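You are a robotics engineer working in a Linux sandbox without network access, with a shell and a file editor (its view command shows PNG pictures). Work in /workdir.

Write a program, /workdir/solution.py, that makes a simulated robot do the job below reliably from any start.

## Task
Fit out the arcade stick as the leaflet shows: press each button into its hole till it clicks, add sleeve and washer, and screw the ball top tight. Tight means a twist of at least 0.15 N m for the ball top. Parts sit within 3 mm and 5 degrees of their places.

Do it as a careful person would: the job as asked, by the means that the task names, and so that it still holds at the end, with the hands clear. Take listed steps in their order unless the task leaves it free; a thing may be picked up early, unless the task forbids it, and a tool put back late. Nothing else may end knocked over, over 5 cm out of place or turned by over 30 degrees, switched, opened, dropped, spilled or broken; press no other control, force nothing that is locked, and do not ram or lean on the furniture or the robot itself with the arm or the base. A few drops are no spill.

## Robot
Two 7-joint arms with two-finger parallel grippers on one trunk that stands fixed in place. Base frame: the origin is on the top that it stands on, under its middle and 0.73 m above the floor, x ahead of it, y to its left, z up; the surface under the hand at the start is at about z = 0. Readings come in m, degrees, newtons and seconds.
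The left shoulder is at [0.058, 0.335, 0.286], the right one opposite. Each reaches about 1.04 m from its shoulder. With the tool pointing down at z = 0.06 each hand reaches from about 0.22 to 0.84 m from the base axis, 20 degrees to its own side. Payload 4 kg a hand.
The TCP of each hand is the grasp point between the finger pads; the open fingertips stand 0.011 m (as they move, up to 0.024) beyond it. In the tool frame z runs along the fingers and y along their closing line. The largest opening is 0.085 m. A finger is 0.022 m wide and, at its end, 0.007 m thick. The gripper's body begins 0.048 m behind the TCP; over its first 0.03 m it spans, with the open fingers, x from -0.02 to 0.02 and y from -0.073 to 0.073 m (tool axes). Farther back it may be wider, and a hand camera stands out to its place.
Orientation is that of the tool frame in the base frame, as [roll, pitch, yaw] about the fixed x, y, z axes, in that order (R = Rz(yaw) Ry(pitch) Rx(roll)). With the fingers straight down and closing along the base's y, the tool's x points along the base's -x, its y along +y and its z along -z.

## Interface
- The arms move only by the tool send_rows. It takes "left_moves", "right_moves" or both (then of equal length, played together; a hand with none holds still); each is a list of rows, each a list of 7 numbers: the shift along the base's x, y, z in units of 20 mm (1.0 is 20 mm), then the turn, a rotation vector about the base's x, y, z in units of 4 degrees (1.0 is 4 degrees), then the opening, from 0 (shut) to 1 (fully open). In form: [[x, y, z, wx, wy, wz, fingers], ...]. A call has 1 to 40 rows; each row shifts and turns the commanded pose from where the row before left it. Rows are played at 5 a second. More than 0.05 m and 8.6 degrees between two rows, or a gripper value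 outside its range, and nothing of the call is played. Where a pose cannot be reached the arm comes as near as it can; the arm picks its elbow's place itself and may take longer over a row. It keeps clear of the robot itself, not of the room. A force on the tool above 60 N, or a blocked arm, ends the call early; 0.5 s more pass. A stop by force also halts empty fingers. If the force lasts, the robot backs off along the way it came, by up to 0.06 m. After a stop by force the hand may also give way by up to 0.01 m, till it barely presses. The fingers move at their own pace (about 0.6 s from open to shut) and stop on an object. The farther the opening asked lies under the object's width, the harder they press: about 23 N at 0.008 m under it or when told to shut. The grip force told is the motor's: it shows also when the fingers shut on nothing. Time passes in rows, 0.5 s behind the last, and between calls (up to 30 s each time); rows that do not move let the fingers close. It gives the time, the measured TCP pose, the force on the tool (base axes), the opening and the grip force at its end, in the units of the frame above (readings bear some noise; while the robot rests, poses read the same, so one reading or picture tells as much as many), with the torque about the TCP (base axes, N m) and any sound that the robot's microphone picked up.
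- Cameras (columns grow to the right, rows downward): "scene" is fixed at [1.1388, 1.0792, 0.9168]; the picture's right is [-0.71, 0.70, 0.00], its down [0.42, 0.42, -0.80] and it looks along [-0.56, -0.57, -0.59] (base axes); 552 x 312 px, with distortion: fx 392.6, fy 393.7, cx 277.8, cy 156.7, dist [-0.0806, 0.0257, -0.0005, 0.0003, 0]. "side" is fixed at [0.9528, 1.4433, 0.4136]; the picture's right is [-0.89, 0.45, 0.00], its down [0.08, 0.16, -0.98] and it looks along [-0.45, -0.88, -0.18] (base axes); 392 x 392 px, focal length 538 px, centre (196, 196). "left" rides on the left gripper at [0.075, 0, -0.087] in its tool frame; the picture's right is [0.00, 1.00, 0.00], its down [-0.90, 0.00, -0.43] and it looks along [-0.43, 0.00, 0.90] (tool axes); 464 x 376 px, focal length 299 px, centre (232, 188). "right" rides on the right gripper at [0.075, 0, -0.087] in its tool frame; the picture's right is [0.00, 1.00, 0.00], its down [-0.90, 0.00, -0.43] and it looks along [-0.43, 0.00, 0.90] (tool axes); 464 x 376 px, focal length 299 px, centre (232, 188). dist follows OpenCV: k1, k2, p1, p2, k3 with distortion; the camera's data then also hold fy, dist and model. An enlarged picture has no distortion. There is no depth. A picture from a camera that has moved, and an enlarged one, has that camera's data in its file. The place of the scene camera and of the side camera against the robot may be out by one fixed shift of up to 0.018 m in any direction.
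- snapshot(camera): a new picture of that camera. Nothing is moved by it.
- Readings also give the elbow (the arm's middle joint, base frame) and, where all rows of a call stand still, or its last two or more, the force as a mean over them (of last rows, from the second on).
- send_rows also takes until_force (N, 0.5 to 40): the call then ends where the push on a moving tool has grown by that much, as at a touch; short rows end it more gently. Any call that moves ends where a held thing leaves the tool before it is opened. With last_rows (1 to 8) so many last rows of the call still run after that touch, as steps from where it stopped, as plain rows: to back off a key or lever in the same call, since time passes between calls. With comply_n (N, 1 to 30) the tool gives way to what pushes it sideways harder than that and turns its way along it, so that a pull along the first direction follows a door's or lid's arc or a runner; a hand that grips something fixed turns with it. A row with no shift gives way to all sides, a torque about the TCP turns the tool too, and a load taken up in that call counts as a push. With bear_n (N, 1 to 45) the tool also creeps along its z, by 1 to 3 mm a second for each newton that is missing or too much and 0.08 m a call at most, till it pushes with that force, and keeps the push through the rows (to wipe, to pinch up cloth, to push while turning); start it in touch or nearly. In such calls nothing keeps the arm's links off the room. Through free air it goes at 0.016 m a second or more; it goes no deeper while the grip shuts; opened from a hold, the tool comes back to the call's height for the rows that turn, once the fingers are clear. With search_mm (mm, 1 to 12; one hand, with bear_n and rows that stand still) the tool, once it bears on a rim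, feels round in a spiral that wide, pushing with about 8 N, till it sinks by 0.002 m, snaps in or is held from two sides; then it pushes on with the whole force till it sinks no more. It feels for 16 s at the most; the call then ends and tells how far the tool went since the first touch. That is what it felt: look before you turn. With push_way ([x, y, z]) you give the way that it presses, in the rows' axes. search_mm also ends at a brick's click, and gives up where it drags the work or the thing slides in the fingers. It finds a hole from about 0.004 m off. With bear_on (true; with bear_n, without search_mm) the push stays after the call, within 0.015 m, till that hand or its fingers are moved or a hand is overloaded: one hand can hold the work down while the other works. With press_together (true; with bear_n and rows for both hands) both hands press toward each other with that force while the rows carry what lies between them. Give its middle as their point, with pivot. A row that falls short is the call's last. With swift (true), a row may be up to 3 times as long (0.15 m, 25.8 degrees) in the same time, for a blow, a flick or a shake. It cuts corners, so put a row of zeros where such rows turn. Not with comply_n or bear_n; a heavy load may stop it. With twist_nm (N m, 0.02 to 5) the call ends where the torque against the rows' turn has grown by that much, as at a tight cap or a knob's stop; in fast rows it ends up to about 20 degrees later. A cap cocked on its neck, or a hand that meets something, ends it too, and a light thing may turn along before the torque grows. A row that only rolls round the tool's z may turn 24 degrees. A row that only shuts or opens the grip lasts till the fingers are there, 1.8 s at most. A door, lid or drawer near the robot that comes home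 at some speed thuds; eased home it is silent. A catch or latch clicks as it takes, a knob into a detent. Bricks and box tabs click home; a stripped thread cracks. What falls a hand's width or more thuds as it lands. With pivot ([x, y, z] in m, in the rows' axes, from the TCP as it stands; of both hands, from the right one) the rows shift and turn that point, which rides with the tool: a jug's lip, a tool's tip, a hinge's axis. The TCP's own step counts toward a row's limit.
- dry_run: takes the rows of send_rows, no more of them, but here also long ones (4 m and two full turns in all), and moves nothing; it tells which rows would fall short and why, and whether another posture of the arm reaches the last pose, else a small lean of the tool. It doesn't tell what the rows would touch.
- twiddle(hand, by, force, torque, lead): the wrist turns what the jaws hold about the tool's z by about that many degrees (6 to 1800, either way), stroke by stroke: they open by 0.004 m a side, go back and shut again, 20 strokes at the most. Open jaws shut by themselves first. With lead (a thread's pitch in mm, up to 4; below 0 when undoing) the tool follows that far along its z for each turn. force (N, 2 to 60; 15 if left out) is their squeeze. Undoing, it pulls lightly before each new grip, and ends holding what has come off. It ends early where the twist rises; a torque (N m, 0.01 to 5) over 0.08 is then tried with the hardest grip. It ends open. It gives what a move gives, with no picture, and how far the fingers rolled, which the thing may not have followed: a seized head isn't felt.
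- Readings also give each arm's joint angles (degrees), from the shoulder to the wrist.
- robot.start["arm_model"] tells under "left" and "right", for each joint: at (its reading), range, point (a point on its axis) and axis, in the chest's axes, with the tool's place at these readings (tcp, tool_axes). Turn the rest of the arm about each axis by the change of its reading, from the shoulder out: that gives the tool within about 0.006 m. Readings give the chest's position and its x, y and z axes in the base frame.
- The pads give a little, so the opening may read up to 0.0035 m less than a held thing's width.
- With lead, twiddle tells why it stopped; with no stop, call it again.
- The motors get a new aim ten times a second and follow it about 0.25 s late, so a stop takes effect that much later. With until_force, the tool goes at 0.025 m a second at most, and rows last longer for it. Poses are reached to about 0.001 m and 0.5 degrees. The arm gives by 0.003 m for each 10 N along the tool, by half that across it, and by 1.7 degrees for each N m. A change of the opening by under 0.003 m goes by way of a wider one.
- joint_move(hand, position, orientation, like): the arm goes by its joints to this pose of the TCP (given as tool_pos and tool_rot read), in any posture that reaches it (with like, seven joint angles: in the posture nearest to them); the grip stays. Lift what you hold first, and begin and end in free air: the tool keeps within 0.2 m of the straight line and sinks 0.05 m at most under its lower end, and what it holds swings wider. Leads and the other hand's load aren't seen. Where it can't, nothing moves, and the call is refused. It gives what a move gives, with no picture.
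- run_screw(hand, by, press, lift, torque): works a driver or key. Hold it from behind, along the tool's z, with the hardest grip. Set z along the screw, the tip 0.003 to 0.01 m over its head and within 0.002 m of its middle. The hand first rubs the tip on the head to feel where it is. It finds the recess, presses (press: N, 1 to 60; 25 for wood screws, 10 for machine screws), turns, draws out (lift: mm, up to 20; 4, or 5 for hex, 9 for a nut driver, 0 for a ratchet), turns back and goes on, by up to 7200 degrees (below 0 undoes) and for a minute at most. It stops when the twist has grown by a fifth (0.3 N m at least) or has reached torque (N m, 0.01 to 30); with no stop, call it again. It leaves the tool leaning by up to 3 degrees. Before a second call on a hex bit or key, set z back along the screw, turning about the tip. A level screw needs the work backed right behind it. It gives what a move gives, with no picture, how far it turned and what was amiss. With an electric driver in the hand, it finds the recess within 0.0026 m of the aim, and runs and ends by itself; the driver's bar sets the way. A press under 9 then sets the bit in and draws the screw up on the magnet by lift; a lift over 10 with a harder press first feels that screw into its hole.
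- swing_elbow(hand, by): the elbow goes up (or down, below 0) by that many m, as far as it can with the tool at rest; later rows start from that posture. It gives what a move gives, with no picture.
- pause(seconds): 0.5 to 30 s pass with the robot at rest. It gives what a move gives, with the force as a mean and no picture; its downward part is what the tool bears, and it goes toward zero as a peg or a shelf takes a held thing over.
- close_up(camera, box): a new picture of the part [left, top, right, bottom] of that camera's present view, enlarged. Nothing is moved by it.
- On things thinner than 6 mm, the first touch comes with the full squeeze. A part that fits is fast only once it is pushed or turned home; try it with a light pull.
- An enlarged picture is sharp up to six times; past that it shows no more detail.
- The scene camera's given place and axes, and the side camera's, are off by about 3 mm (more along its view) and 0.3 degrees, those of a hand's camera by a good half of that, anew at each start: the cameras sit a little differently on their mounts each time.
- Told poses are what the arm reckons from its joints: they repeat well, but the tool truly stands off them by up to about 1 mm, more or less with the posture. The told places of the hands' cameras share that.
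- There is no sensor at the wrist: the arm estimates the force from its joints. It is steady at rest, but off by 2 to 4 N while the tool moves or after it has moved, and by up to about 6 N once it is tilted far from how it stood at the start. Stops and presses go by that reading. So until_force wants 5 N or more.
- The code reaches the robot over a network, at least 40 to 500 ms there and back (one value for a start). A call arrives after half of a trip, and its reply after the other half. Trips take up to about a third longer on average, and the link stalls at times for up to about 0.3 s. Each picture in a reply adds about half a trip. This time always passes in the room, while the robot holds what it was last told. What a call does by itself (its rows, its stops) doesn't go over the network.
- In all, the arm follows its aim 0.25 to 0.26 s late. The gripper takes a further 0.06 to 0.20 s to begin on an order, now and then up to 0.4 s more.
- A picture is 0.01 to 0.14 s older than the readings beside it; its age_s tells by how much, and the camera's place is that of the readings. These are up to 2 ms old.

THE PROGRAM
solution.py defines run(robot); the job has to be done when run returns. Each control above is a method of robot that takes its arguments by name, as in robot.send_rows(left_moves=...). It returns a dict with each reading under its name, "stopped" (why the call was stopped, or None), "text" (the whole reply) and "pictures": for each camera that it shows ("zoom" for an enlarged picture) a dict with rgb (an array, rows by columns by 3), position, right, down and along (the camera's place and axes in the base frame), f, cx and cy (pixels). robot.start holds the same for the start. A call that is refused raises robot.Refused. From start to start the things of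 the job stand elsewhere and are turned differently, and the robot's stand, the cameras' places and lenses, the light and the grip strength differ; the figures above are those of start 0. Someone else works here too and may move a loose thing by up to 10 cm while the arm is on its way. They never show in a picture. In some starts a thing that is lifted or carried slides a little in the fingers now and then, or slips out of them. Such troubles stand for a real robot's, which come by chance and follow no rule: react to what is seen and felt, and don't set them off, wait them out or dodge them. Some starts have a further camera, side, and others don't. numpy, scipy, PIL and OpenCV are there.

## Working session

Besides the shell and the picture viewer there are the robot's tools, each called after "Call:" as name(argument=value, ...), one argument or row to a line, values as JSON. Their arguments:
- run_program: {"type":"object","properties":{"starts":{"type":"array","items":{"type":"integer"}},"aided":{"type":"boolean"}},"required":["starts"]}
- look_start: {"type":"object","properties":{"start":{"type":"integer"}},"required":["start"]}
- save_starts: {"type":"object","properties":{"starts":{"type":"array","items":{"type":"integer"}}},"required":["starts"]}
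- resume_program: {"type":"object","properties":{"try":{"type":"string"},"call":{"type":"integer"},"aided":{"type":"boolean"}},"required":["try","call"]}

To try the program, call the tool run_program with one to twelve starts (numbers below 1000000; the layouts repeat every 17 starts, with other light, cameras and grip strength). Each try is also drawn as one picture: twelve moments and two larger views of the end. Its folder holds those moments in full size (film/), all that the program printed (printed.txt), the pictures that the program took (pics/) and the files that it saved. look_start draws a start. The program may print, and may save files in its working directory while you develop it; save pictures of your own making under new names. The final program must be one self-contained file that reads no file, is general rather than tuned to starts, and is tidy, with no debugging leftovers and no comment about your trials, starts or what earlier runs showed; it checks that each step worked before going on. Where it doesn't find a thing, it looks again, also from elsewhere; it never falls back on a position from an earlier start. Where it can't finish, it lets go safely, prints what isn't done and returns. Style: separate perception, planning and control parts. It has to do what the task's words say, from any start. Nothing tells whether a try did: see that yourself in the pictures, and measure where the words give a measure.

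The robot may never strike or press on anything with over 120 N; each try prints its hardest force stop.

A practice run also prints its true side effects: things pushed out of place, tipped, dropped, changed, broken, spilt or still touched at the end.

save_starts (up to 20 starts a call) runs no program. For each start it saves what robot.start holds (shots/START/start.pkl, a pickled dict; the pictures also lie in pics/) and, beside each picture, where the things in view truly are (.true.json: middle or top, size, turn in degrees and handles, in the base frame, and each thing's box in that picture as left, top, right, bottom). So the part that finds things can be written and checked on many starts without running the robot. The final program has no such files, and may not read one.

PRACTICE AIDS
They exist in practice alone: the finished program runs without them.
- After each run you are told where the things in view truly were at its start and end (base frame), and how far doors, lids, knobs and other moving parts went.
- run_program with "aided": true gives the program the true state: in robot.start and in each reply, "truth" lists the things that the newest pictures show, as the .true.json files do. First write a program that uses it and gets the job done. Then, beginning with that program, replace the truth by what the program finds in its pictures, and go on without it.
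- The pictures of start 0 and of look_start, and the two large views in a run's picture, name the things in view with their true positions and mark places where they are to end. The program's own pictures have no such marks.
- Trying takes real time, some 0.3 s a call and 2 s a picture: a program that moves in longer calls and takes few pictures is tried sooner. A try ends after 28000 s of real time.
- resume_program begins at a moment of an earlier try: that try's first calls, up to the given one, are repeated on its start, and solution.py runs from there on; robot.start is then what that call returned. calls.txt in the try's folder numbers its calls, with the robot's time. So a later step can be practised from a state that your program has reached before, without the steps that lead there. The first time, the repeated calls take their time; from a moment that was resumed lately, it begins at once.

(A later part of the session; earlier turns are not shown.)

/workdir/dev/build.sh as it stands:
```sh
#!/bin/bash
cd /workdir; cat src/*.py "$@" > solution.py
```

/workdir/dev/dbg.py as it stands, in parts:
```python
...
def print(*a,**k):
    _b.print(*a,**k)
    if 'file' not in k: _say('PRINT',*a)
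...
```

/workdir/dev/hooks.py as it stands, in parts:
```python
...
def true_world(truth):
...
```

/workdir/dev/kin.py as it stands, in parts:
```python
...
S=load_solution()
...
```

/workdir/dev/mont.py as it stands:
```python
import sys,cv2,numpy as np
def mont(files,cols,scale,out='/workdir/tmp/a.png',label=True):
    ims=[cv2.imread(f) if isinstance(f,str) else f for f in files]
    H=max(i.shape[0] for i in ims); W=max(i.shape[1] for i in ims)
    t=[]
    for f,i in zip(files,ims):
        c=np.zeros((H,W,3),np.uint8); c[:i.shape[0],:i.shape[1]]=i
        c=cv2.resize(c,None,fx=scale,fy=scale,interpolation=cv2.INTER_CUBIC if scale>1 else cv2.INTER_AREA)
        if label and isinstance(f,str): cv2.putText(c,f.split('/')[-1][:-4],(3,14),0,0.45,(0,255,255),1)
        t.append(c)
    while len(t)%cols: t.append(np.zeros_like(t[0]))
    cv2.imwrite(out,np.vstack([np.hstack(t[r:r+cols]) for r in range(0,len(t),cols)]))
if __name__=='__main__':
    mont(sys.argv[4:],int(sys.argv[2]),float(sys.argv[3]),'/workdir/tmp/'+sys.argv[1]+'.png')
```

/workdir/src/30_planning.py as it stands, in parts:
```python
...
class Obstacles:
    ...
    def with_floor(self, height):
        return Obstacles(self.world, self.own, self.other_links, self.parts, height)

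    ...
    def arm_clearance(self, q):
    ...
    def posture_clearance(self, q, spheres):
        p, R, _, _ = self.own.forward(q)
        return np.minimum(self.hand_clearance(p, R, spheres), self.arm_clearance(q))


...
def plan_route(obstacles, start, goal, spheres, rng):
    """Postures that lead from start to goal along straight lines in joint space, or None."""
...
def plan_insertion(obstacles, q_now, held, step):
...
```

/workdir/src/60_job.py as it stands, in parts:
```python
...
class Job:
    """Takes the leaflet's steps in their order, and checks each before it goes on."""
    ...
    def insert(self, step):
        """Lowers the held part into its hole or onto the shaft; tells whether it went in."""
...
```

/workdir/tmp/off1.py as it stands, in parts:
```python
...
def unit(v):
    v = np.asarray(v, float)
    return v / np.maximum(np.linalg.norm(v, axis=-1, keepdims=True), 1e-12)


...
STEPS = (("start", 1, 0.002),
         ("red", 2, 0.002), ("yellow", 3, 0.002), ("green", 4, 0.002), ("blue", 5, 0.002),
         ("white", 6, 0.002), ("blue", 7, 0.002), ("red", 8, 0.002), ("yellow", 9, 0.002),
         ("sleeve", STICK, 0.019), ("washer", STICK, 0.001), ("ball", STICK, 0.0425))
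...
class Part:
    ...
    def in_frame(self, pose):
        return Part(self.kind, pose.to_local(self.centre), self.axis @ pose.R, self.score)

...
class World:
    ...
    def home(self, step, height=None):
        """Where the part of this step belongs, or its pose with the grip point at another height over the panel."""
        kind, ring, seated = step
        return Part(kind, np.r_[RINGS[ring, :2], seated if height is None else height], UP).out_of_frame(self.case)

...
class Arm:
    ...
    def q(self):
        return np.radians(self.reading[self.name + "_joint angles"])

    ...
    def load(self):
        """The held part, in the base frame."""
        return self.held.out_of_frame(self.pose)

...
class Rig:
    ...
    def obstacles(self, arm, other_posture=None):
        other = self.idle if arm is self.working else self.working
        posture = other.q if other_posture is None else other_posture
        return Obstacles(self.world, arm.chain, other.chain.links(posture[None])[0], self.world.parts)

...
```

```bash
cd /workdir; f=runs/018_start44/calls.log; n=$(grep -n "no free way" $f | head -1 | cut -d: -f1); sed -n "$((n-48)),$((n+3))p" $f | cut -c1-260
```

```text
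715 close_up left 
   # identify white [-116.  534.   20.] -> None 
716 close_up left 
   # identify white [-174.  335.   20.] -> None 
717 close_up left 
   # identify white [-113.  369.   20.] -> None 
718 joint_move l t 1290.2 [0.2539, 0.6601, 0.1871] [-170.2, 4.7, 129.5] F [1.2, 0.2, 1.3] gap 0.0851 q [151, -34, -128, 97, -24, 74, -40]  
719 joint_move l t 1292.5 [0.3965, 0.6029, 0.191] [-179.7, 10.1, 100.1] F [0.2, -0.9, 1.6] gap 0.0851 q [156, -32, -143, 93, -26, 71, -32]  
720 send_rows l t 1294.4 [0.3978, 0.6027, 0.1913] [-179.7, 10.1, 100.1] F [0.5, -0.4, -0.7] gap 0.0851 q [156, -32, -143, 93, -26, 71, -32]  
721 snapshot left 
722 close_up left 
   # identify white [347. 627.  69.] -> None 
723 close_up left 
   # identify white [360. 550.  69.] -> None 
724 close_up left 
   # identify white [377. 630.  69.] -> None 
725 joint_move l t 1303.2 [0.2901, 0.6313, 0.1914] [179.9, 10.1, 120.1] F [0.4, 0.2, -0.6] gap 0.0851 q [149, -26, -135, 104, -28, 67, -33]  
726 send_rows l t 1304.3 [0.2905, 0.6309, 0.1913] [-179.8, 10.1, 120.1] F [1.2, -0.1, -1.5] gap 0.0851 q [149, -26, -135, 104, -28, 67, -33]  
727 snapshot left 
728 close_up left 
   # identify white [228. 647.  69.] -> None 
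729 close_up left 
   # identify white [421. 569.  69.] -> white [415.2 592.4  76.1] ax [-0.393  0.915  0.094] tilt 84.6 sc 0.61 | err [-3.   1.4  1.2] true tilt 85
   # >> approach  ('white', 6, 0.002)
   # plan_pick white [415.2 592.4  76.1] ax [-0.393  0.915  0.094] tilt 84.6 sc 0.61 lean<= 30 -> ('cost 6.5 clear 5.7', 'lean', 29, 'low', np.False_) cpu 0.1
730 joint_move l t 1313.3 [0.2676, 0.972, 0.2214] [-149.8, -42.6, 56.3] F [-1.8, 2.0, -1.4] gap 0.0851 q [144, -40, -138, 97, 18, 7, -25]  
731 joint_move l t 1318.6 [0.5286, 0.7501, 0.2212] [-151.7, -39.2, -57.2] F [1.5, -1.5, -1.6] gap 0.0851 q [133, -45, -148, 79, 108, -79, -33]  
732 joint_move l t 1320.7 [0.4088, 0.6061, 0.1315] [179.7, -55.5, -66.6] F [3.7, -0.3, -0.2] gap 0.0851 q [128, -58, -153, 79, 129, -102, -20]  
733 send_rows l t 1321.9 [0.409, 0.6063, 0.1314] [179.7, -55.5, -66.6] F [3.6, -0.8, -0.4] gap 0.0851 q [128, -58, -153, 79, 129, -102, -20]  
734 close_up left 
   # identify white [419. 583.  75.] -> white [416.5 591.6  75.8] ax [-0.398  0.913  0.092] tilt 84.7 sc 0.56 | err [-1.6  0.7  0.9] true tilt 85
735 snapshot left 
   # plan_pick white [416.5 591.6  75.8] ax [-0.398  0.913  0.092] tilt 84.7 sc 0.56 lean<= 30 -> ('cost 3.8 clear 5.7', 'lean', 29, 'low', np.False_) cpu 0.1
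736 joint_move l t 1324.3 [0.4103, 0.6061, 0.1313] [-179.6, -55.8, -66.7] F [2.5, -1.2, -0.3] gap 0.0851 q [128, -58, -153, 79, 128, -102, -20]  
737 send_rows l t 1325.5 [0.4103, 0.6059, 0.1314] [-179.6, -55.8, -66.7] F [2.5, -1.3, -0.4] gap 0.0851 q [128, -58, -153, 79, 128, -102, -20]  
   # >> pick  
738 send_rows l t 1327.2 [0.4103, 0.6059, 0.1314] [-179.6, -55.8, -66.7] F [2.4, -1.0, -0.6] gap 0.0436 q [128, -58, -153, 79, 128, -102, -20]  
739 send_rows l t 1329.8 [0.4101, 0.6058, 0.0889] [179.6, -55.6, -66.1] F [3.8, -2.1, -0.6] gap 0.0436 q [128, -62, -153, 79, 127, -100, -18] {'until_force': 7.0} 
740 send_rows l t 1331.3 [0.41, 0.6057, 0.0859] [179.6, -55.5, -66.1] F [2.9, -1.2, -0.1] gap 0.0436 q [128, -62, -153, 79, 127, -99, -17] {'until_force': 6.0} 
741 send_rows l t 1333.0 [0.4099, 0.6057, 0.0858] [179.6, -55.5, -66.1] F [3.0, -1.0, -0.6] gap 0.0331 q [128, -62, -153, 79, 127, -99, -17]  
742 send_rows l t 1335.2 [0.4103, 0.606, 0.1309] [179.6, -55.5, -66.1] F [3.1, -0.4, -0.6] gap 0.0331 q [128, -58, -153, 79, 128, -102, -20]  
743 close_up left 
   # held white [ 0.   0.  18.7] ax [-0.485  0.    -0.875] tilt 151.0 sc 0.00 -> white [ 0.7  1.1 18.8] ax [-0.487  0.016 -0.873] tilt 150.8 sc 0.59 | err [-2.3  0.1  0.9] true tilt 85
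   # >> carry ('white', 6, 0.002)
744 send_rows l t 1336.8 [0.4102, 0.6057, 0.1378] [179.6, -55.5, -66.1] F [3.6, -1.4, -1.1] gap 0.0331 q [128, -57, -153, 79, 128, -103, -21]  
   # route None cpu 0.5
   # route None cpu 0.5
   # route None cpu 0.5
   # PRINT Step 6 (white): there is no free way for the arm.
   # >> attempt ('white', 6, 0.002)
   # >> carry ('white', 6, 0.002)
   # route None cpu 0.5
```

```bash
cd /workdir; f=runs/018_start38/calls.log; n=$(grep -n "no free way" $f | head -1 | cut -d: -f1); sed -n "30,$((n+25))p" $f | grep -v "snapshot\|close_up" | cut -c1-240
```

```text
   # identify white [763. 333.  20.] -> None 
   # identify white [423.  78.  20.] -> None 
   # identify white [873. 329.  20.] -> None 
   # identify sleeve [432.  89.  20.] -> washer [420.5  73.1  13.2] ax [0.01  0.011 1.   ] tilt 0.8 sc 0.74 | err [-1.5 -2.9 -2.8] true tilt 0
   # identify sleeve [384. 135.  20.] -> None 
   # identify sleeve [744. 249.  20.] -> None 
28 joint_move l t 46.4 [0.4148, 0.1488, 0.2885] [179.9, -25.9, -79.8] F [0.4, 1.0, 1.9] gap 0.0853 q [-46, 18, -68, 107, -8, 53, 65]  
29 send_rows l t 47.6 [0.4152, 0.149, 0.2885] [179.8, -26.0, -79.7] F [0.6, 0.9, 1.8] gap 0.0853 q [-46, 18, -68, 107, -8, 53, 65]  
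   # identify red [369. -80.  20.] -> red [370.3 -74.2  32.8] ax [-0.004 -0.005  1.   ] tilt 0.4 sc 0.71 | err [-0.7  0.9  1. ] true tilt 0
   # identify red [191. -44.  20.] -> red [196.8 -39.1  33.1] ax [-0.006 -0.004  1.   ] tilt 0.4 sc 0.75 | err [-0.1  0.9  1.3] true tilt 0
   # identify start [ 203. -104.   20.] -> start [ 199.9 -101.1   16.5] ax [-0.755 -0.652  0.067] tilt 86.2 sc 0.64 | err [1.3 1.3 2.8] true tilt 85
   # identify blue [318. -31.  20.] -> blue [320.8 -26.4  32.6] ax [-0.005 -0.006  1.   ] tilt 0.5 sc 0.73 | err [-0.2  0.6  0.8] true tilt 0
   # identify blue [150. 101.  20.] -> blue [158.5 101.8  33.3] ax [-0.004  0.001  1.   ] tilt 0.2 sc 0.73 | err [ 0.6 -0.3  1.5] true tilt 0
   # identify white [336. 320.  20.] -> white [340.3 312.9  34.8] ax [-0.003  0.002  1.   ] tilt 0.2 sc 0.69 | err [-0.7 -1.1  3. ] true tilt 0
   # identify sleeve [232.  -8.  20.] -> sleeve [233.8  -5.5  28.1] ax [-0.007 -0.003  1.   ] tilt 0.4 sc 0.77 | err [-2.1 -1.5 -2.9] true tilt 0
38 joint_move l t 57.4 [0.2676, -0.0169, 0.2889] [179.9, -25.8, -99.7] F [0.7, 1.0, 0.8] gap 0.0853 q [-18, 16, -75, 110, -4, 47, 49]  
39 send_rows l t 58.6 [0.2676, -0.0169, 0.2888] [179.8, -25.9, -99.7] F [1.3, 1.3, 0.5] gap 0.0853 q [-19, 16, -75, 110, -4, 47, 49]  
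   # identify yellow [243. 152.  20.] -> yellow [240.9 141.8  32.6] ax [-0.002  0.007  1.   ] tilt 0.4 sc 0.68 | err [-1.1  0.7  0.8] true tilt 0
   # identify green [ 352. -126.   20.] -> green [ 351.3 -126.    30.1] ax [ 0.232 -0.23   0.945] tilt 19.1 sc 0.69 | err [-1.   1.3  1.8] true tilt 19
43 joint_move l t 64.0 [0.1355, 0.1036, 0.2895] [179.9, -26.1, 179.9] F [-0.5, 2.0, 0.6] gap 0.0853 q [-14, 44, -104, 111, 16, 80, 83]  
44 send_rows l t 65.2 [0.1355, 0.1035, 0.2895] [179.8, -26.0, -180.0] F [-0.6, 1.8, 0.8] gap 0.0853 q [-14, 44, -104, 111, 16, 80, 83]  
   # identify yellow [128. 261.  20.] -> yellow [128.  251.5  26.6] ax [-0.003  0.003  1.   ] tilt 0.2 sc 0.73 | err [-0.9  0.5  0.8] true tilt 0
   # >> attempt ('start', 1, 0.002)
   # >> approach  ('start', 1, 0.002)
   # plan_pick start [ 199.9 -101.1   16.5] ax [-0.755 -0.652  0.067] tilt 86.2 sc 0.64 lean<= 30 -> [] cpu 0.0
   # plan_pick start [ 199.9 -101.1   16.5] ax [-0.755 -0.652  0.067] tilt 86.2 sc 0.64 lean<= 30 -> [] cpu 0.0
   # plan_pick start [ 199.9 -101.1   16.5] ax [-0.755 -0.652  0.067] tilt 86.2 sc 0.64 lean<= 90 -> ('cost 10.4 clear 5.5', 'lean', 57, 'low', np.True_) cpu 0.7
   # route None cpu 2.3
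   # route None cpu 1.3
   # PRINT Step 1 (start): there is no free way for the arm.
   # >> attempt ('start', 1, 0.002)
   # >> approach  ('start', 1, 0.002)
   # plan_pick start [ 199.9 -101.1   16.5] ax [-0.755 -0.652  0.067] tilt 86.2 sc 0.64 lean<= 30 -> [] cpu 0.0
   # plan_pick start [ 199.9 -101.1   16.5] ax [-0.755 -0.652  0.067] tilt 86.2 sc 0.64 lean<= 30 -> [] cpu 0.0
   # plan_pick start [ 199.9 -101.1   16.5] ax [-0.755 -0.652  0.067] tilt 86.2 sc 0.64 lean<= 90 -> ('cost 10.6 clear 5.5', 'lean', 57, 'low', np.True_) cpu 0.6
   # route None cpu 1.9
   # route None cpu 1.0
   # PRINT Step 1 (start): there is no free way for the arm.
   # >> attempt ('start', 1, 0.002)
   # >> approach  ('start', 1, 0.002)
   # plan_pick start [ 199.9 -101.1   16.5] ax [-0.755 -0.652  0.067] tilt 86.2 sc 0.64 lean<= 30 -> [] cpu 0.0
   # plan_pick start [ 199.9 -101.1   16.5] ax [-0.755 -0.652  0.067] tilt 86.2 sc 0.64 lean<= 30 -> [] cpu 0.0
   # plan_pick start [ 199.9 -101.1   16.5] ax [-0.755 -0.652  0.067] tilt 86.2 sc 0.64 lean<= 90 -> ('cost 11.3 clear 5.5', 'lean', 57, 'low', np.True_) cpu 0.6
   # route None cpu 1.1
   # route None cpu 1.9
   # PRINT Step 1 (start): there is no free way for the arm.
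   # >> attempt ('start', 1, 0.002)
   # >> approach  ('start', 1, 0.002)
   # plan_pick start [ 199.9 -101.1   16.5] ax [-0.755 -0.652  0.067] tilt 86.2 sc 0.64 lean<= 30 -> [] cpu 0.0
   # plan_pick start [ 199.9 -101.1   16.5] ax [-0.755 -0.652  0.067] tilt 86.2 sc 0.64 lean<= 30 -> [] cpu 0.0
   # plan_pick start [ 199.9 -101.1   16.5] ax [-0.755 -0.652  0.067] tilt 86.2 sc 0.64 lean<= 90 -> ('cost 12.5 clear 5.5', 'lean', 57, 'low', np.True_) cpu 0.6
   # route None cpu 1.0
47 joint_move l t 84.1 [0.1359, 0.1032, 0.319] [179.9, -26.0, -180.0] F [0.9, 0.7, 0.8] gap 0.0853 q [-14, 42, -107, 107, 14, 85, 83]  
48 joint_move l t 89.3 [0.4248, 0.0882, 0.1912] [130.7, 45.4, 127.0] F [0.2, -1.4, 4.6] gap 0.0853 q [50, 36, -29, 136, 97, 77, 51]  
49 joint_move l t 93.0 [0.1163, -0.1155, 0.1397] [-157.3, 27.2, -127.1] F [0.0, -1.4, 1.7] gap 0.0853 q [86, 43, -30, 94, 50, 78, -4]  
```

```bash
cd /workdir; dev/build.sh dev/hooks.py; cat dev/fake.py; cat > tmp/d44.py <<'P'
import sys; sys.path.insert(0,'/workdir/dev')
sys.argv=sys.argv[:1]
from kin import *
import pickle
L=pickle.load(open('/workdir/runs/018_start44/log.pkl','rb'))
st=L['start']; last=L['pics'][-1]
class R: start=st
J=S.Job(R); w=J.world; T=S.true_world(st['truth']); w.case,w.leaflet=T.case,T.leaflet
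w.fitted=[w.home(s).in_frame(w.case) for s in S.STEPS[:5]]
for a in (J.rig.working,J.rig.idle): a.reading=last['reading']
arm=J.arm; arm.reading=dict(arm.reading); arm.reading['left_joint angles']=[128,-57,-153,79,128,-103,-21]
arm.held=S.Part('white',np.array([0.7,1.1,18.8])/1000,S.unit([-0.487,0.016,-0.873]))
ob=J.rig.obstacles(arm)
print(np.degrees(arm.chain.limits).round())
rs=S.plan_insertion(ob,arm.q,arm.held,S.STEPS[5])
print('start clear',ob.with_floor(S.HOVER-0.02).posture_clearance(arm.q[None],arm.spheres), ob.arm_clearance(arm.q[None]), w.leaflet.p, w.case.p)
for r in rs:
    t=time.time(); route=S.plan_route(ob.with_floor(S.HOVER-0.02),arm.q,r.hover,arm.spheres,J.rig.rng)
    print(np.degrees(r.hover).round(),r.cost,ob.with_floor(S.HOVER-0.02).posture_clearance(r.hover[None],arm.spheres),route and len(route),time.time()-t)
P
export OMP_NUM_THREADS=1 OPENBLAS_NUM_THREADS=1; python3 tmp/d44.py
```

```text
"""Kinematic stand-in for quick planner checks."""
import pickle,sys,numpy as np,time
def load_solution(path=None):
    import glob,os
    if path is None:
        path='/workdir/tmp/off%d.py'%(os.getpid()%8); open(path,'w').write(''.join(open(f).read() for f in sorted(glob.glob('/workdir/src/*.py'))+['/workdir/dev/hooks.py']))
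    import types; m=types.ModuleType('sol'); sys.modules['sol']=m; exec(compile(open(path).read(),path,'exec'),m.__dict__); return m
def start_of(s):
    import json
    d=pickle.load(open(f'/workdir/shots/{s}/start.pkl','rb')); th={}
    import glob
    T=json.load(open(f'/workdir/shots/{s}/pics/000_scene.true.json'))['things']
    for f in glob.glob(f'/workdir/shots/{s}/pics/*.true.json'):
        for t in json.load(open(f))['things']:
            if t['name'] not in [x['name'] for x in T]: T.append(t)
    d['truth']=T; return d
class Fake:
    class Refused(Exception): pass
    def __init__(s,S,start):
        s.S=S; s.start=start_of(start); s.r=dict(s.start); s.r['text']=''; s.r['pictures']={}
    def joint_move(s,hand,position,orientation,like):
        s.r=dict(s.r); s.r['t']+=1+np.abs(np.array(like)-s.r[hand+'_joint angles']).max()/20
        s.r[hand+'_tool_pos']=position; s.r[hand+'_tool_rot']=orientation; s.r[hand+'_joint angles']=like; return s.r
    def pic(s,c):
        if c not in('left','right'): return s.start['pictures'][c]
        S=s.S; R=S.Rotation.from_euler('xyz',s.r[c+'_tool_rot'],degrees=True).as_matrix(); A=S.CAMERA_AXES@R.T
        return dict(s.start['pictures'][c],position=s.r[c+'_tool_pos']+R@S.CAMERA_PLACE,right=A[0],down=A[1],along=A[2])
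    def snapshot(s,camera): return dict(text='',pictures={camera:s.pic(camera)})
    def close_up(s,camera,box): return dict(text='',pictures={'zoom':s.pic(camera)})
[[-175.  175.]
 [-126.  126.]
 [-175.  175.]
 [   2.  145.]
 [-175.  175.]
 [-117.  117.]
 [-175.  175.]]
start clear [0.0216] [0.1086] [0.491 0.42  0.   ] [0.302 0.568 0.058]
[-13.  20.   0. 123.  37.  52.  49.] 5.000624997935814 [0.02] None 0.5344016551971436
[-15.  23.   0. 118.  31.  57.  45.] 5.058655793583784 [0.02] None 0.5288989543914795
[-12.  17.   0. 129.  43.  46.  54.] 5.098799910173989 [0.02] None 0.5089876651763916
[-18.  26.   0. 113.  27.  62.  40.] 5.111954722956761 [0.02] None 0.5522456169128418
[-21.  28.   0. 108.  22.  67.  35.] 5.1608779598730115 [0.02] None 0.4812636375427246
[ 141.  -31. -139.  112.  -39.   74.  -16.] 5.206509504502262 [0.02] 4 0.11464238166809082
```

```bash
cd /workdir; dev/lg 018_start43 "no steady way" 62 3 | cut -c1-200 | grep -v " rows l t"; echo; dev/lg 018_start43 "no steady way" 50 3 5 | cut -c1-200 | grep -v " rows l t"
```

```text
 # >> pick
356 # held green [ 0. 0. 18.7] ax [ 0. 0. -1.] tilt 180.0 sc 0.00 -> green [-0.3 -0.3 18.4] ax [-0.003 0.009 -1. ] tilt 179.5 sc 0.86 | err [-0.5 -0.3 1.4] true tilt 0
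358 jm l t 559.4 [0.3653, 0.3316, 0.1601] [-179.9, -0.2, 79.9] F [-1.3, -1.0, -1.5] gap 0.0333
 # PRINT Step 4 (green): DROP at [138. -59.], slipped out.
 # >> attempt ('green', 4, 0.002)
 # >> search
361 jm l t 566.5 [0.3434, 0.3558, 0.2488] [-179.9, -26.0, 40.0] F [-2.0, -0.1, -2.6] gap 0.0
365 # identify green [406. 293. 69.] -> green [404.3 295.3 70.5] ax [ 0.007 -0.017 -1. ] tilt 179.0 sc 0.64 | err [-1.7 1.5 6.3] true tilt 180
 # >> approach ('green', 4, 0.002)
 # plan_pick green [404.3 295.3 70.5] ax [ 0.007 -0.017 -1. ] tilt 179.0 sc 0.64 lean<= 30 -> [] cpu 0.0
 # plan_pick green [404.3 295.3 70.5] ax [ 0.007 -0.017 -1. ] tilt 179.0 sc 0.64 lean<= 30 -> [] cpu 0.0
 # plan_pick green [404.3 295.3 70.5] ax [ 0.007 -0.017 -1. ] tilt 179.0 sc 0.64 lean<= 90 -> [] cpu 0.0
 # plan_pick green [404.3 295.3 70.5] ax [ 0.007 -0.017 -1. ] tilt 179.0 sc 0.64 lean<= 90 -> [] cpu 0.0
 # plan_pick green [404.3 295.3 70.5] ax [ 0.007 -0.017 -1. ] tilt 179.0 sc 0.64 lean<= 135 -> ('cost 8.3 clear 5.3', 'lean', 132, 'low', np.True_) cpu 1.5
366 jm l t 578.6 [0.4019, 0.3092, 0.1626] [179.4, 48.8, 99.6] F [-2.1, 0.3, 0.7] gap 0.0853
367 jm l t 579.6 [0.4021, 0.3093, 0.1324] [179.5, 49.1, 99.6] F [-2.0, 1.6, 1.7] gap 0.0853
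369 # identify green [404. 295. 80.] -> green [405.5 294.7 65.3] ax [ 0.005 -0.013 -1. ] tilt 179.2 sc 0.68 | err [-0.6 0.8 1.1] true tilt 180
 # plan_pick green [405.5 294.7 65.3] ax [ 0.005 -0.013 -1. ] tilt 179.2 sc 0.68 lean<= 30 -> [] cpu 0.0
 # plan_pick green [405.5 294.7 65.3] ax [ 0.005 -0.013 -1. ] tilt 179.2 sc 0.68 lean<= 30 -> [] cpu 0.0
 # plan_pick green [405.5 294.7 65.3] ax [ 0.005 -0.013 -1. ] tilt 179.2 sc 0.68 lean<= 90 -> [] cpu 0.0
 # plan_pick green [405.5 294.7 65.3] ax [ 0.005 -0.013 -1. ] tilt 179.2 sc 0.68 lean<= 90 -> [] cpu 0.0
 # plan_pick green [405.5 294.7 65.3] ax [ 0.005 -0.013 -1. ] tilt 179.2 sc 0.68 lean<= 135 -> ('cost 8.8 clear 2.9', 'lean', 132, 'low', np.True_) cpu 0.8
371 jm l t 586.6 [0.273, 0.3152, 0.1627] [173.8, 37.4, -40.6] F [0.9, 0.7, -0.4] gap 0.0853
372 jm l t 589.1 [0.4027, 0.2812, 0.1318] [-179.5, 47.5, -99.8] F [-2.8, -1.1, -3.5] gap 0.0853
374 # identify green [405. 295. 75.] -> green [405.3 293.9 65.4] ax [ 0.001 0.016 -1. ] tilt 179.1 sc 0.66 | err [-0.8 -0.2 1.2] true tilt 180
 # plan_pick green [405.3 293.9 65.4] ax [ 0.001 0.016 -1. ] tilt 179.1 sc 0.66 lean<= 30 -> [] cpu 0.0
 # plan_pick green [405.3 293.9 65.4] ax [ 0.001 0.016 -1. ] tilt 179.1 sc 0.66 lean<= 30 -> [] cpu 0.0
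 # plan_pick green [405.3 293.9 65.4] ax [ 0.001 0.016 -1. ] tilt 179.1 sc 0.66 lean<= 90 -> [] cpu 0.0
 # plan_pick green [405.3 293.9 65.4] ax [ 0.001 0.016 -1. ] tilt 179.1 sc 0.66 lean<= 90 -> [] cpu 0.0
 # plan_pick green [405.3 293.9 65.4] ax [ 0.001 0.016 -1. ] tilt 179.1 sc 0.66 lean<= 135 -> ('cost 8.4 clear 2.9', 'lean', 132, 'low', np.True_) cpu 0.8
375 jm l t 595.1 [0.3959, 0.2975, 0.1618] [-176.8, 46.0, -4.2] F [0.0, 0.6, -1.7] gap 0.0853
376 jm l t 596.3 [0.4186, 0.296, 0.1316] [-178.6, 47.8, 10.9] F [1.0, 0.6, 0.5] gap 0.0853
378 # identify green [405. 294. 75.] -> green [405.8 294.4 65.4] ax [-0.012 -0.001 -1. ] tilt 179.3 sc 0.66 | err [-0.1 0.4 1.2] true tilt 180
 # plan_pick green [405.8 294.4 65.4] ax [-0.012 -0.001 -1. ] tilt 179.3 sc 0.66 lean<= 30 -> [] cpu 0.0
 # plan_pick green [405.8 294.4 65.4] ax [-0.012 -0.001 -1. ] tilt 179.3 sc 0.66 lean<= 30 -> [] cpu 0.0
 # plan_pick green [405.8 294.4 65.4] ax [-0.012 -0.001 -1. ] tilt 179.3 sc 0.66 lean<= 90 -> [] cpu 0.0
 # plan_pick green [405.8 294.4 65.4] ax [-0.012 -0.001 -1. ] tilt 179.3 sc 0.66 lean<= 90 -> [] cpu 0.0
 # plan_pick green [405.8 294.4 65.4] ax [-0.012 -0.001 -1. ] tilt 179.3 sc 0.66 lean<= 135 -> ('cost 8.2 clear 3.0', 'lean', 132, 'low', np.True_) cpu 0.8
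379 jm l t 602.2 [0.4088, 0.2803, 0.1319] [179.2, 48.2, -80.7] F [-1.4, -0.3, -2.7] gap 0.0853
381 # identify green [406. 294. 75.] -> green [405.4 293.6 65.5] ax [-0.003 0.012 -1. ] tilt 179.3 sc 0.65 | err [-0.5 -0.5 1.3] true tilt 180
 # plan_pick green [405.4 293.6 65.5] ax [-0.003 0.012 -1. ] tilt 179.3 sc 0.65 lean<= 30 -> [] cpu 0.0
 # plan_pick green [405.4 293.6 65.5] ax [-0.003 0.012 -1. ] tilt 179.3 sc 0.65 lean<= 30 -> [] cpu 0.0
 # plan_pick green [405.4 293.6 65.5] ax [-0.003 0.012 -1. ] tilt 179.3 sc 0.65 lean<= 90 -> [] cpu 0.0
 # plan_pick green [405.4 293.6 65.5] ax [-0.003 0.012 -1. ] tilt 179.3 sc 0.65 lean<= 90 -> [] cpu 0.0
 # plan_pick green [405.4 293.6 65.5] ax [-0.003 0.012 -1. ] tilt 179.3 sc 0.65 lean<= 135 -> ('cost 8.3 clear 2.9', 'lean', 132, 'low', np.True_) cpu 0.8
382 jm l t 608.2 [0.4195, 0.2957, 0.1321] [-178.8, 48.0, 11.0] F [0.3, 1.6, -0.6] gap 0.0853
384 # identify green [405. 294. 75.] -> green [405.6 294.4 65.3] ax [-0.013 -0.001 -1. ] tilt 179.3 sc 0.66 | err [-0.2 0.4 1.1] true tilt 180
 # PRINT Step 4 (green): the hand found no steady way to the part.
 # >> attempt ('green', 4, 0.002)
 # >> search
385 jm l t 613.9 [0.3759, 0.2836, 0.2487] [179.9, -25.9, 19.9] F [-3.7, 0.3, -2.0] gap 0.0853

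791 # identify white [536. 206. 20.] -> white [537.1 206. 16.4] ax [-0.004 -0.001 -1. ] tilt 179.8 sc 0.69 | err [-0.8 -0. 4.2] true tilt 180
 # >> approach ('white', 6, 0.002)
 # plan_pick white [537.1 206. 16.4] ax [-0.004 -0.001 -1. ] tilt 179.8 sc 0.69 lean<= 30 -> [] cpu 0.0
 # plan_pick white [537.1 206. 16.4] ax [-0.004 -0.001 -1. ] tilt 179.8 sc 0.69 lean<= 30 -> [] cpu 0.0
 # plan_pick white [537.1 206. 16.4] ax [-0.004 -0.001 -1. ] tilt 179.8 sc 0.69 lean<= 90 -> [] cpu 0.0
 # plan_pick white [537.1 206. 16.4] ax [-0.004 -0.001 -1. ] tilt 179.8 sc 0.69 lean<= 90 -> [] cpu 0.0
 # plan_pick white [537.1 206. 16.4] ax [-0.004 -0.001 -1. ] tilt 179.8 sc 0.69 lean<= 135 -> ('cost 11.8 clear 4.4', 'lean', 132, 'low', np.True_) cpu 0.3
792 jm l t 1238.8 [0.5396, 0.1922, 0.1619] [-179.6, -48.0, 99.5] F [-1.8, -1.4, -2.7] gap 0.0853
793 jm l t 1239.7 [0.54, 0.1921, 0.1316] [-179.5, -48.1, 99.5] F [-0.9, -0.4, -2.6] gap 0.0853
795 # identify white [537. 206. 26.] -> white [537.1 204.6 17. ] ax [ 0. 0.012 -1. ] tilt 179.3 sc 0.76 | err [-0.9 -1.5 4.8] true tilt 180
797 # identify sleeve [519. 228. 20.] -> None
 # plan_pick white [537.1 204.6 17. ] ax [ 0. 0.012 -1. ] tilt 179.3 sc 0.76 lean<= 30 -> [] cpu 0.0
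 # plan_pick white [537.1 204.6 17. ] ax [ 0. 0.012 -1. ] tilt 179.3 sc 0.76 lean<= 30 -> [] cpu 0.0
 # plan_pick white [537.1 204.6 17. ] ax [ 0. 0.012 -1. ] tilt 179.3 sc 0.76 lean<= 90 -> [] cpu 0.0
 # plan_pick white [537.1 204.6 17. ] ax [ 0. 0.012 -1. ] tilt 179.3 sc 0.76 lean<= 90 -> [] cpu 0.0
 # plan_pick white [537.1 204.6 17. ] ax [ 0. 0.012 -1. ] tilt 179.3 sc 0.76 lean<= 135 -> ('cost 11.1 clear 1.7', 'lean', 132, 'low', np.True_) cpu 0.4
798 jm l t 1244.6 [0.5402, 0.1922, 0.2926] [-179.6, -47.9, 99.5] F [-2.0, -0.7, -3.6] gap 0.0853
799 jm l t 1252.0 [0.5375, 0.1909, 0.1318] [-179.8, 48.9, -89.7] F [-1.6, -1.7, -2.3] gap 0.0853
801 # identify white [537. 205. 27.] -> white [537.6 204.2 14.2] ax [ 0.005 0.027 -1. ] tilt 178.4 sc 0.70 | err [-0.5 -2. 2. ] true tilt 180
 # plan_pick white [537.6 204.2 14.2] ax [ 0.005 0.027 -1. ] tilt 178.4 sc 0.70 lean<= 30 -> [] cpu 0.0
 # plan_pick white [537.6 204.2 14.2] ax [ 0.005 0.027 -1. ] tilt 178.4 sc 0.70 lean<= 30 -> [] cpu 0.0
 # plan_pick white [537.6 204.2 14.2] ax [ 0.005 0.027 -1. ] tilt 178.4 sc 0.70 lean<= 90 -> [] cpu 0.0
 # plan_pick white [537.6 204.2 14.2] ax [ 0.005 0.027 -1. ] tilt 178.4 sc 0.70 lean<= 90 -> [] cpu 0.0
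 # plan_pick white [537.6 204.2 14.2] ax [ 0.005 0.027 -1. ] tilt 178.4 sc 0.70 lean<= 135 -> [] cpu 0.0
 # plan_pick white [537.6 204.2 14.2] ax [ 0.005 0.027 -1. ] tilt 178.4 sc 0.70 lean<= 135 -> [] cpu 0.0
802 jm l t 1257.7 [0.5327, 0.2045, 0.162] [175.7, 6.6, -99.7] F [-1.4, -0.2, -2.0] gap 0.0853
803 jm l t 1259.1 [0.5371, 0.2044, 0.1285] [179.8, 0.1, -99.9] F [-1.6, 0.4, -0.3] gap 0.0853
805 # identify white [537. 204. 24.] -> white [537.4 204.8 16.8] ax [ 0.005 0.023 -1. ] tilt 178.7 sc 0.64 | err [-0.6 -1.4 4.6] true tilt 180
 # plan_pick white [537.4 204.8 16.8] ax [ 0.005 0.023 -1. ] tilt 178.7 sc 0.64 lean<= 30 -> [] cpu 0.0
 # plan_pick white [537.4 204.8 16.8] ax [ 0.005 0.023 -1. ] tilt 178.7 sc 0.64 lean<= 30 -> [] cpu 0.0
 # plan_pick white [537.4 204.8 16.8] ax [ 0.005 0.023 -1. ] tilt 178.7 sc 0.64 lean<= 90 -> [] cpu 0.0
 # plan_pick white [537.4 204.8 16.8] ax [ 0.005 0.023 -1. ] tilt 178.7 sc 0.64 lean<= 90 -> [] cpu 0.0
 # plan_pick white [537.4 204.8 16.8] ax [ 0.005 0.023 -1. ] tilt 178.7 sc 0.64 lean<= 135 -> ('cost 10.2 clear 1.6', 'lean', 132, 'low', np.True_) cpu 0.4
806 jm l t 1264.1 [0.536, 0.2034, 0.161] [174.1, 40.5, -94.2] F [-0.9, -0.8, -2.7] gap 0.0853
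807 jm l t 1265.2 [0.5376, 0.1902, 0.1316] [-179.2, 49.3, -89.3] F [-1.1, 0.6, -2.9] gap 0.0853
809 # identify white [537. 205. 27.] -> white [537.5 204.4 14.2] ax [ 0.006 0.027 -1. ] tilt 178.4 sc 0.67 | err [-0.5 -1.8 2. ] true tilt 180
 # plan_pick white [537.5 204.4 14.2] ax [ 0.006 0.027 -1. ] tilt 178.4 sc 0.67 lean<= 30 -> [] cpu 0.0
 # plan_pick white [537.5 204.4 14.2] ax [ 0.006 0.027 -1. ] tilt 178.4 sc 0.67 lean<= 30 -> [] cpu 0.0
 # plan_pick white [537.5 204.4 14.2] ax [ 0.006 0.027 -1. ] tilt 178.4 sc 0.67 lean<= 90 -> [] cpu 0.0
 # plan_pick white [537.5 204.4 14.2] ax [ 0.006 0.027 -1. ] tilt 178.4 sc 0.67 lean<= 90 -> [] cpu 0.0
 # plan_pick white [537.5 204.4 14.2] ax [ 0.006 0.027 -1. ] tilt 178.4 sc 0.67 lean<= 135 -> [] cpu 0.0
 # plan_pick white [537.5 204.4 14.2] ax [ 0.006 0.027 -1. ] tilt 178.4 sc 0.67 lean<= 135 -> [] cpu 0.0
810 jm l t 1271.1 [0.5369, 0.2048, 0.159] [-179.9, 0.0, -70.1] F [-0.8, -0.7, -2.2] gap 0.0853
811 jm l t 1272.1 [0.5377, 0.2041, 0.1284] [180.0, 0.1, -70.1] F [-1.4, 0.8, -0.6] gap 0.0853
813 # identify white [537. 204. 24.] -> white [538. 204.7 16.6] ax [-0.006 0.023 -1. ] tilt 178.6 sc 0.70 | err [ 0. -1.6 4.4] true tilt 180
 # PRINT Step 6 (white): the hand found no steady way to the part.
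 # >> attempt ('white', 6, 0.002)
 # >> search
814 jm l t 1275.9 [0.5135, 0.2257, 0.2491] [180.0, -26.0, -40.0] F [-0.6, 0.0, -2.7] gap 0.0853
```

```bash
cd /workdir; grep -n "snapshot\|close_up\|identify start" runs/018_start38/calls.log | head -50 | tr '\n' ';'; ls runs/018_start38 | head -30; python3 - <<'P'
import json,glob
for n in range(17):
    T=json.load(open(f'/workdir/shots/{n}/pics/000_scene.true.json'))['things']
    for t in T:
        if 'shirt' in t['name'] and n in (4,14): print(n,t)
P
```

```text
4:4 snapshot left ;9:7 snapshot left ;14:10 snapshot left ;17:13 snapshot left ;21:17 snapshot left ;26:20 snapshot left ;27:21 close_up left ;29:22 close_up left ;31:23 close_up left ;33:24 close_up left ;35:25 close_up left ;37:26 close_up left ;39:27 close_up left ;43:30 snapshot left ;44:31 close_up left ;46:32 close_up left ;48:33 close_up left ;49:   # identify start [ 203. -104.   20.] -> start [ 199.9 -101.1   16.5] ax [-0.755 -0.652  0.067] tilt 86.2 sc 0.64 | err [1.3 1.3 2.8] true tilt 85;50:34 close_up left ;52:35 close_up left ;54:36 close_up left ;56:37 close_up left ;60:40 snapshot left ;61:41 close_up left ;63:42 close_up left ;67:45 snapshot left ;68:46 close_up left ;104:51 close_up left ;105:   # identify start [207. -95.  16.] -> None ;112:55 snapshot left ;113:56 close_up left ;114:   # identify start [207. -95.  20.] -> start [ 198.  -102.7   12.9] ax [-0.751 -0.654  0.098] tilt 84.4 sc 0.50 | err [-0.7 -0.3 -1.1] true tilt 85;122:60 close_up left ;123:   # identify start [205. -96.  12.] -> None ;130:64 snapshot left ;133:67 snapshot left ;136:70 snapshot left ;139:73 snapshot left ;140:74 close_up left ;141:   # identify start [ 209. -187.   20.] -> None ;142:75 close_up left ;143:   # identify start [ 171. -145.   20.] -> None ;146:78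 snapshot left ;147:79 close_up left ;148:   # identify start [ 117. -214.   20.] -> None ;149:80 close_up left ;150:   # identify start [ 134. -160.   20.] -> None ;151:81 close_up left ;152:   # identify start [ 155. -130.   20.] -> None ;155:84 snapshot left ;calls.log
calls.txt
film
film.png
o021.jpg
o022.jpg
o023.jpg
o024.jpg
o025.jpg
o026.jpg
o027.jpg
o031.jpg
o032.jpg
o033.jpg
o034.jpg
o035.jpg
o036.jpg
o037.jpg
o041.jpg
o042.jpg
o046.jpg
o051.jpg
o056.jpg
o060.jpg
o074.jpg
o075.jpg
o079.jpg
o080.jpg
o081.jpg
o098.jpg
4 {'name': 'orange t-shirt', 'centre': [0.155, -0.178, 0.032], 'corners': [[0.256, -0.14, 0.002], [0.035, -0.158, 0.004], [0.047, -0.214, 0.004], [0.272, -0.228, 0.008]], 'top_z': 0.111, 'own_corners': [[0.102, -0.238, 0.001], [0.147, -0.181, 0.001], [0.259, -0.213, 0.001], [0.062, -0.163, 0.001]], 'lies_open': 0.2, 'neck': [0.23, -0.135, 0.005], 'box': [375, 226, 441, 319]}
14 {'name': 'orange t-shirt', 'centre': [0.155, -0.179, 0.032], 'corners': [[0.256, -0.14, 0.002], [0.034, -0.158, 0.004], [0.047, -0.214, 0.004], [0.271, -0.228, 0.008]], 'top_z': 0.111, 'own_corners': [[0.102, -0.238, 0.001], [0.147, -0.181, 0.001], [0.259, -0.213, 0.001], [0.062, -0.163, 0.001]], 'lies_open': 0.2, 'neck': [0.23, -0.135, 0.005], 'box': [296, 86, 348, 124]}
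```

```bash
cd /workdir; r=runs/018_start38; python3 dev/mont.py a 3 1.3 $r/p030.png $r/p033.png $r/p040.png $r/p055.png $r/p056.png $r/p051.png
```

```text
(no output)
```

View /workdir/tmp/a.png

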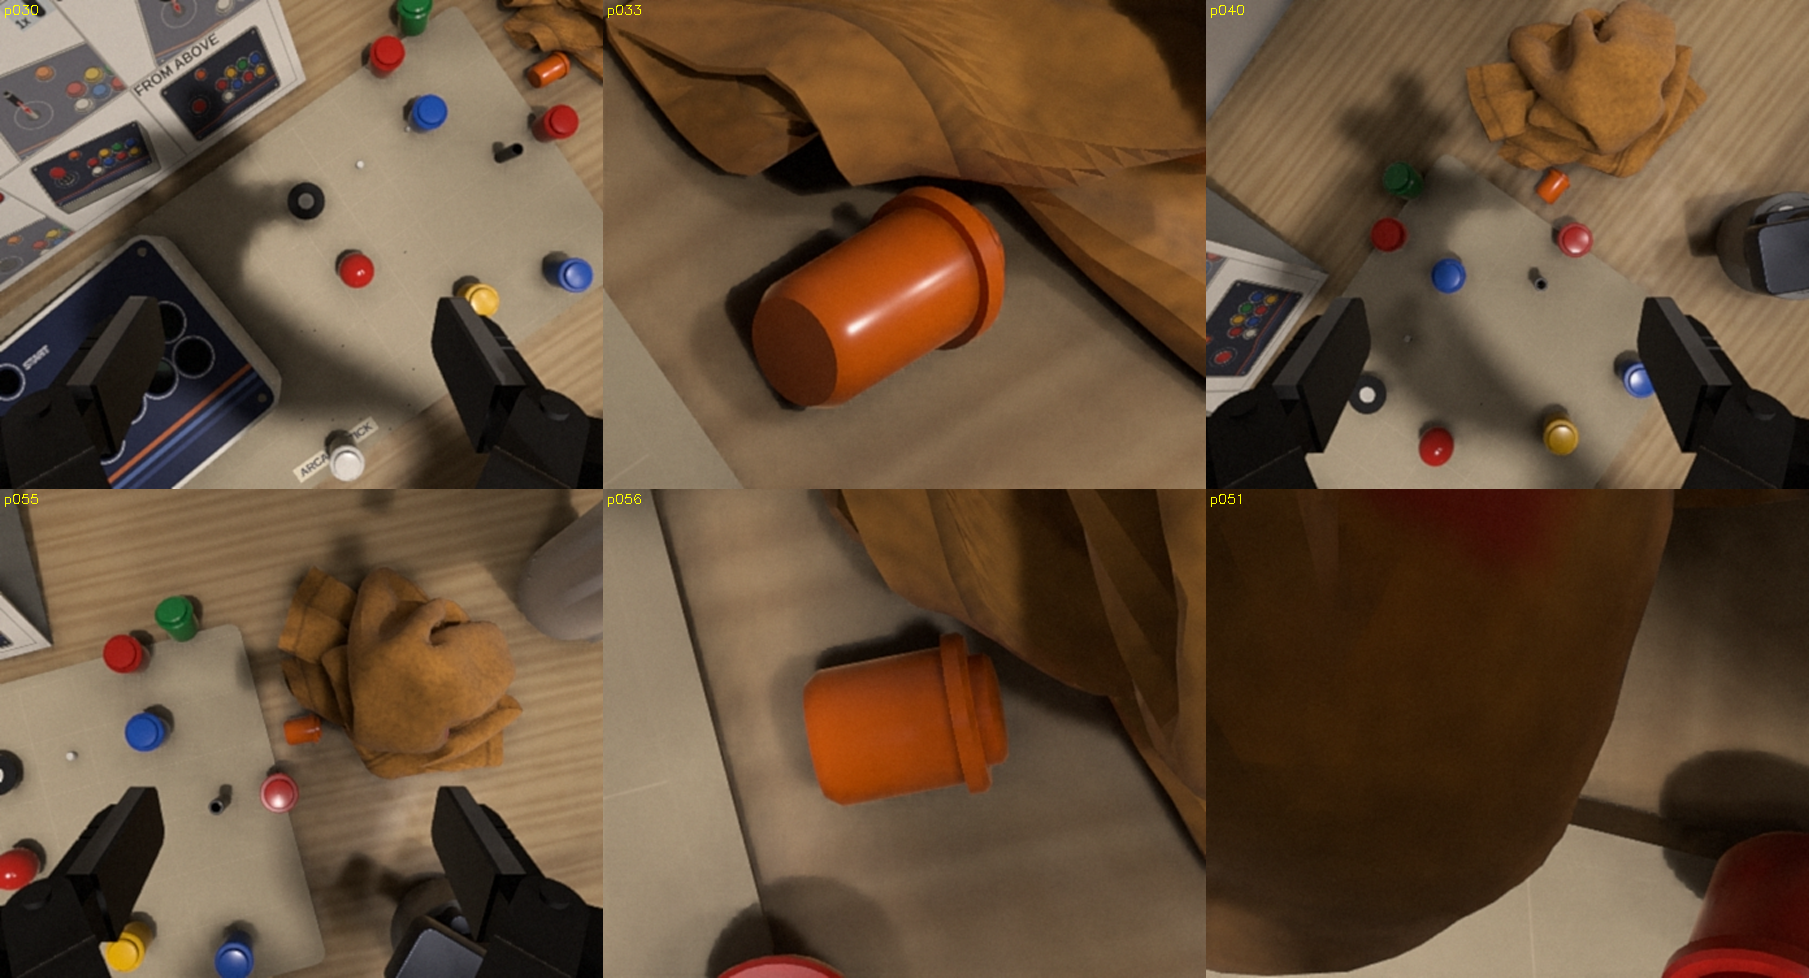

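```bash
cd /workdir; cat dev/data.py; cat runs/018_start38/pics/031_left.json 2>/dev/null | head -30; ls runs/018_start38/pics | head -30; grep -n "cloth" src/*.py dev/*.py | cut -c1-170
```

```text
import pickle,glob,cv2,numpy as np,sys
sys.path.insert(0,'/workdir/dev')
from mont import mont
np.set_printoptions(precision=4,suppress=True,linewidth=200)
def load_run(d):
    L=pickle.load(open(f'{d}/log.pkl','rb'))
    for p in L['pics']:
        p['file']=f"{d}/p{p['n']:03d}.png"; p['pic']['rgb']=cv2.imread(p['file'])[:,:,::-1].copy()
    return L
def view_of(S,p,mount=np.zeros(6)):
    h=p['cam']
    if h not in('left','right'): return S.View(p['pic'])
    r=p['reading']; R=S.Rotation.from_euler('xyz',r[h+'_tool_rot'],degrees=True).as_matrix()
    return S.View(p['pic'],mount,S.Pose(np.array(r[h+'_tool_pos']),R),r[h+'_finger_gap'])
def draw(S,view,parts,scale=1,text=None):
    im=np.ascontiguousarray(np.clip(255*(view.rgb[:,:,::-1]/max(np.percentile(view.rgb,99),120))**0.8,0,255).astype(np.uint8))
    im=cv2.resize(im,None,fx=scale,fy=scale,interpolation=cv2.INTER_CUBIC if scale>1 else cv2.INTER_AREA)
    for p in parts:
        if p is None: continue
        for u,v in (view.project(S.outline(p,view,0.0012)[0])+0.5)*scale-0.5: cv2.circle(im,(int(u*16),int(v*16)),12,(0,255,255) if p.kind!='yellow' else (255,0,0),-1,cv2.LINE_AA,4)
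    if text: cv2.putText(im,text,(3,14),0,0.45,(255,255,255),1)
    return im
000_left.json
000_left.png
000_right.json
000_right.png
000_scene.json
000_scene.png
000_side.json
000_side.png
005_left.json
005_left.png
009_left.json
009_left.png
013_left.json
013_left.png
017_left.json
017_left.png
022_left.json
022_left.png
026_left.json
026_left.png
027_zoom.json
027_zoom.png
028_zoom.json
028_zoom.png
029_zoom.json
029_zoom.png
030_zoom.json
030_zoom.png
032_zoom.json
032_zoom.png
src/10_common.py:210:    cloth: list = field(default_factory=list)       # spots (x, y) covered by cloth
src/26_scene.py:145:    """Spots on the table that are covered by cloth, and spots around which it is plain, hence bare and level."""
src/26_scene.py:150:    cloth = ndimage.binary_opening((hue_map(rgb, *CLOTH_HUE) > 0.5) & seen, iterations=6)
src/26_scene.py:152:    plain = ndimage.binary_erosion(seen & (slope < 0.06) & ~ndimage.binary_dilation(cloth, iterations=8),
src/26_scene.py:154:    return [list(grid[::5, ::5][mask[::5, ::5], :2]) for mask in (cloth, plain)]
src/30_planning.py:244:    def cloth(self, points):
src/30_planning.py:245:        """A rough distance to the heap of cloth, which is soft and only better avoided."""
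src/30_planning.py:246:        if len(self.world.cloth) < 8:
src/30_planning.py:248:        return np.maximum(0.45 * points[..., 2] + 0.9 * outside_hull(points[..., :2], self.world.cloth),
src/30_planning.py:300:    softness = (obstacles.cloth(place_spheres(p, R, spheres)) - spheres[:, 3]).min(1)
src/30_planning.py:552:    room = np.min([obstacles.things(points), obstacles.cloth(points) + 0.02, obstacles.robot(points) - 0.04], 0)
src/50_lookout.py:155:            cloth, level = map_table(view)
src/50_lookout.py:156:            world.cloth += [spot for spot in cloth if world.leaflet.to_local([*spot, 0])[1] < 0.1]
dev/fall.py:7:    w.case,w.leaflet=T.case,T.leaflet; w.cloth=list(T.cloth)*2
dev/hooks.py:17:        if 't-shirt' in t['name']: w.cloth=np.array(t['corners'])[:,:2]
dev/kin.py:86:        return list(w.cloth)*2,[x[:2] for x in g if not w.over_case(x,0.03) and min(S.length((x-p.centre)[:2]) for p in w.loose)>0.045]
```

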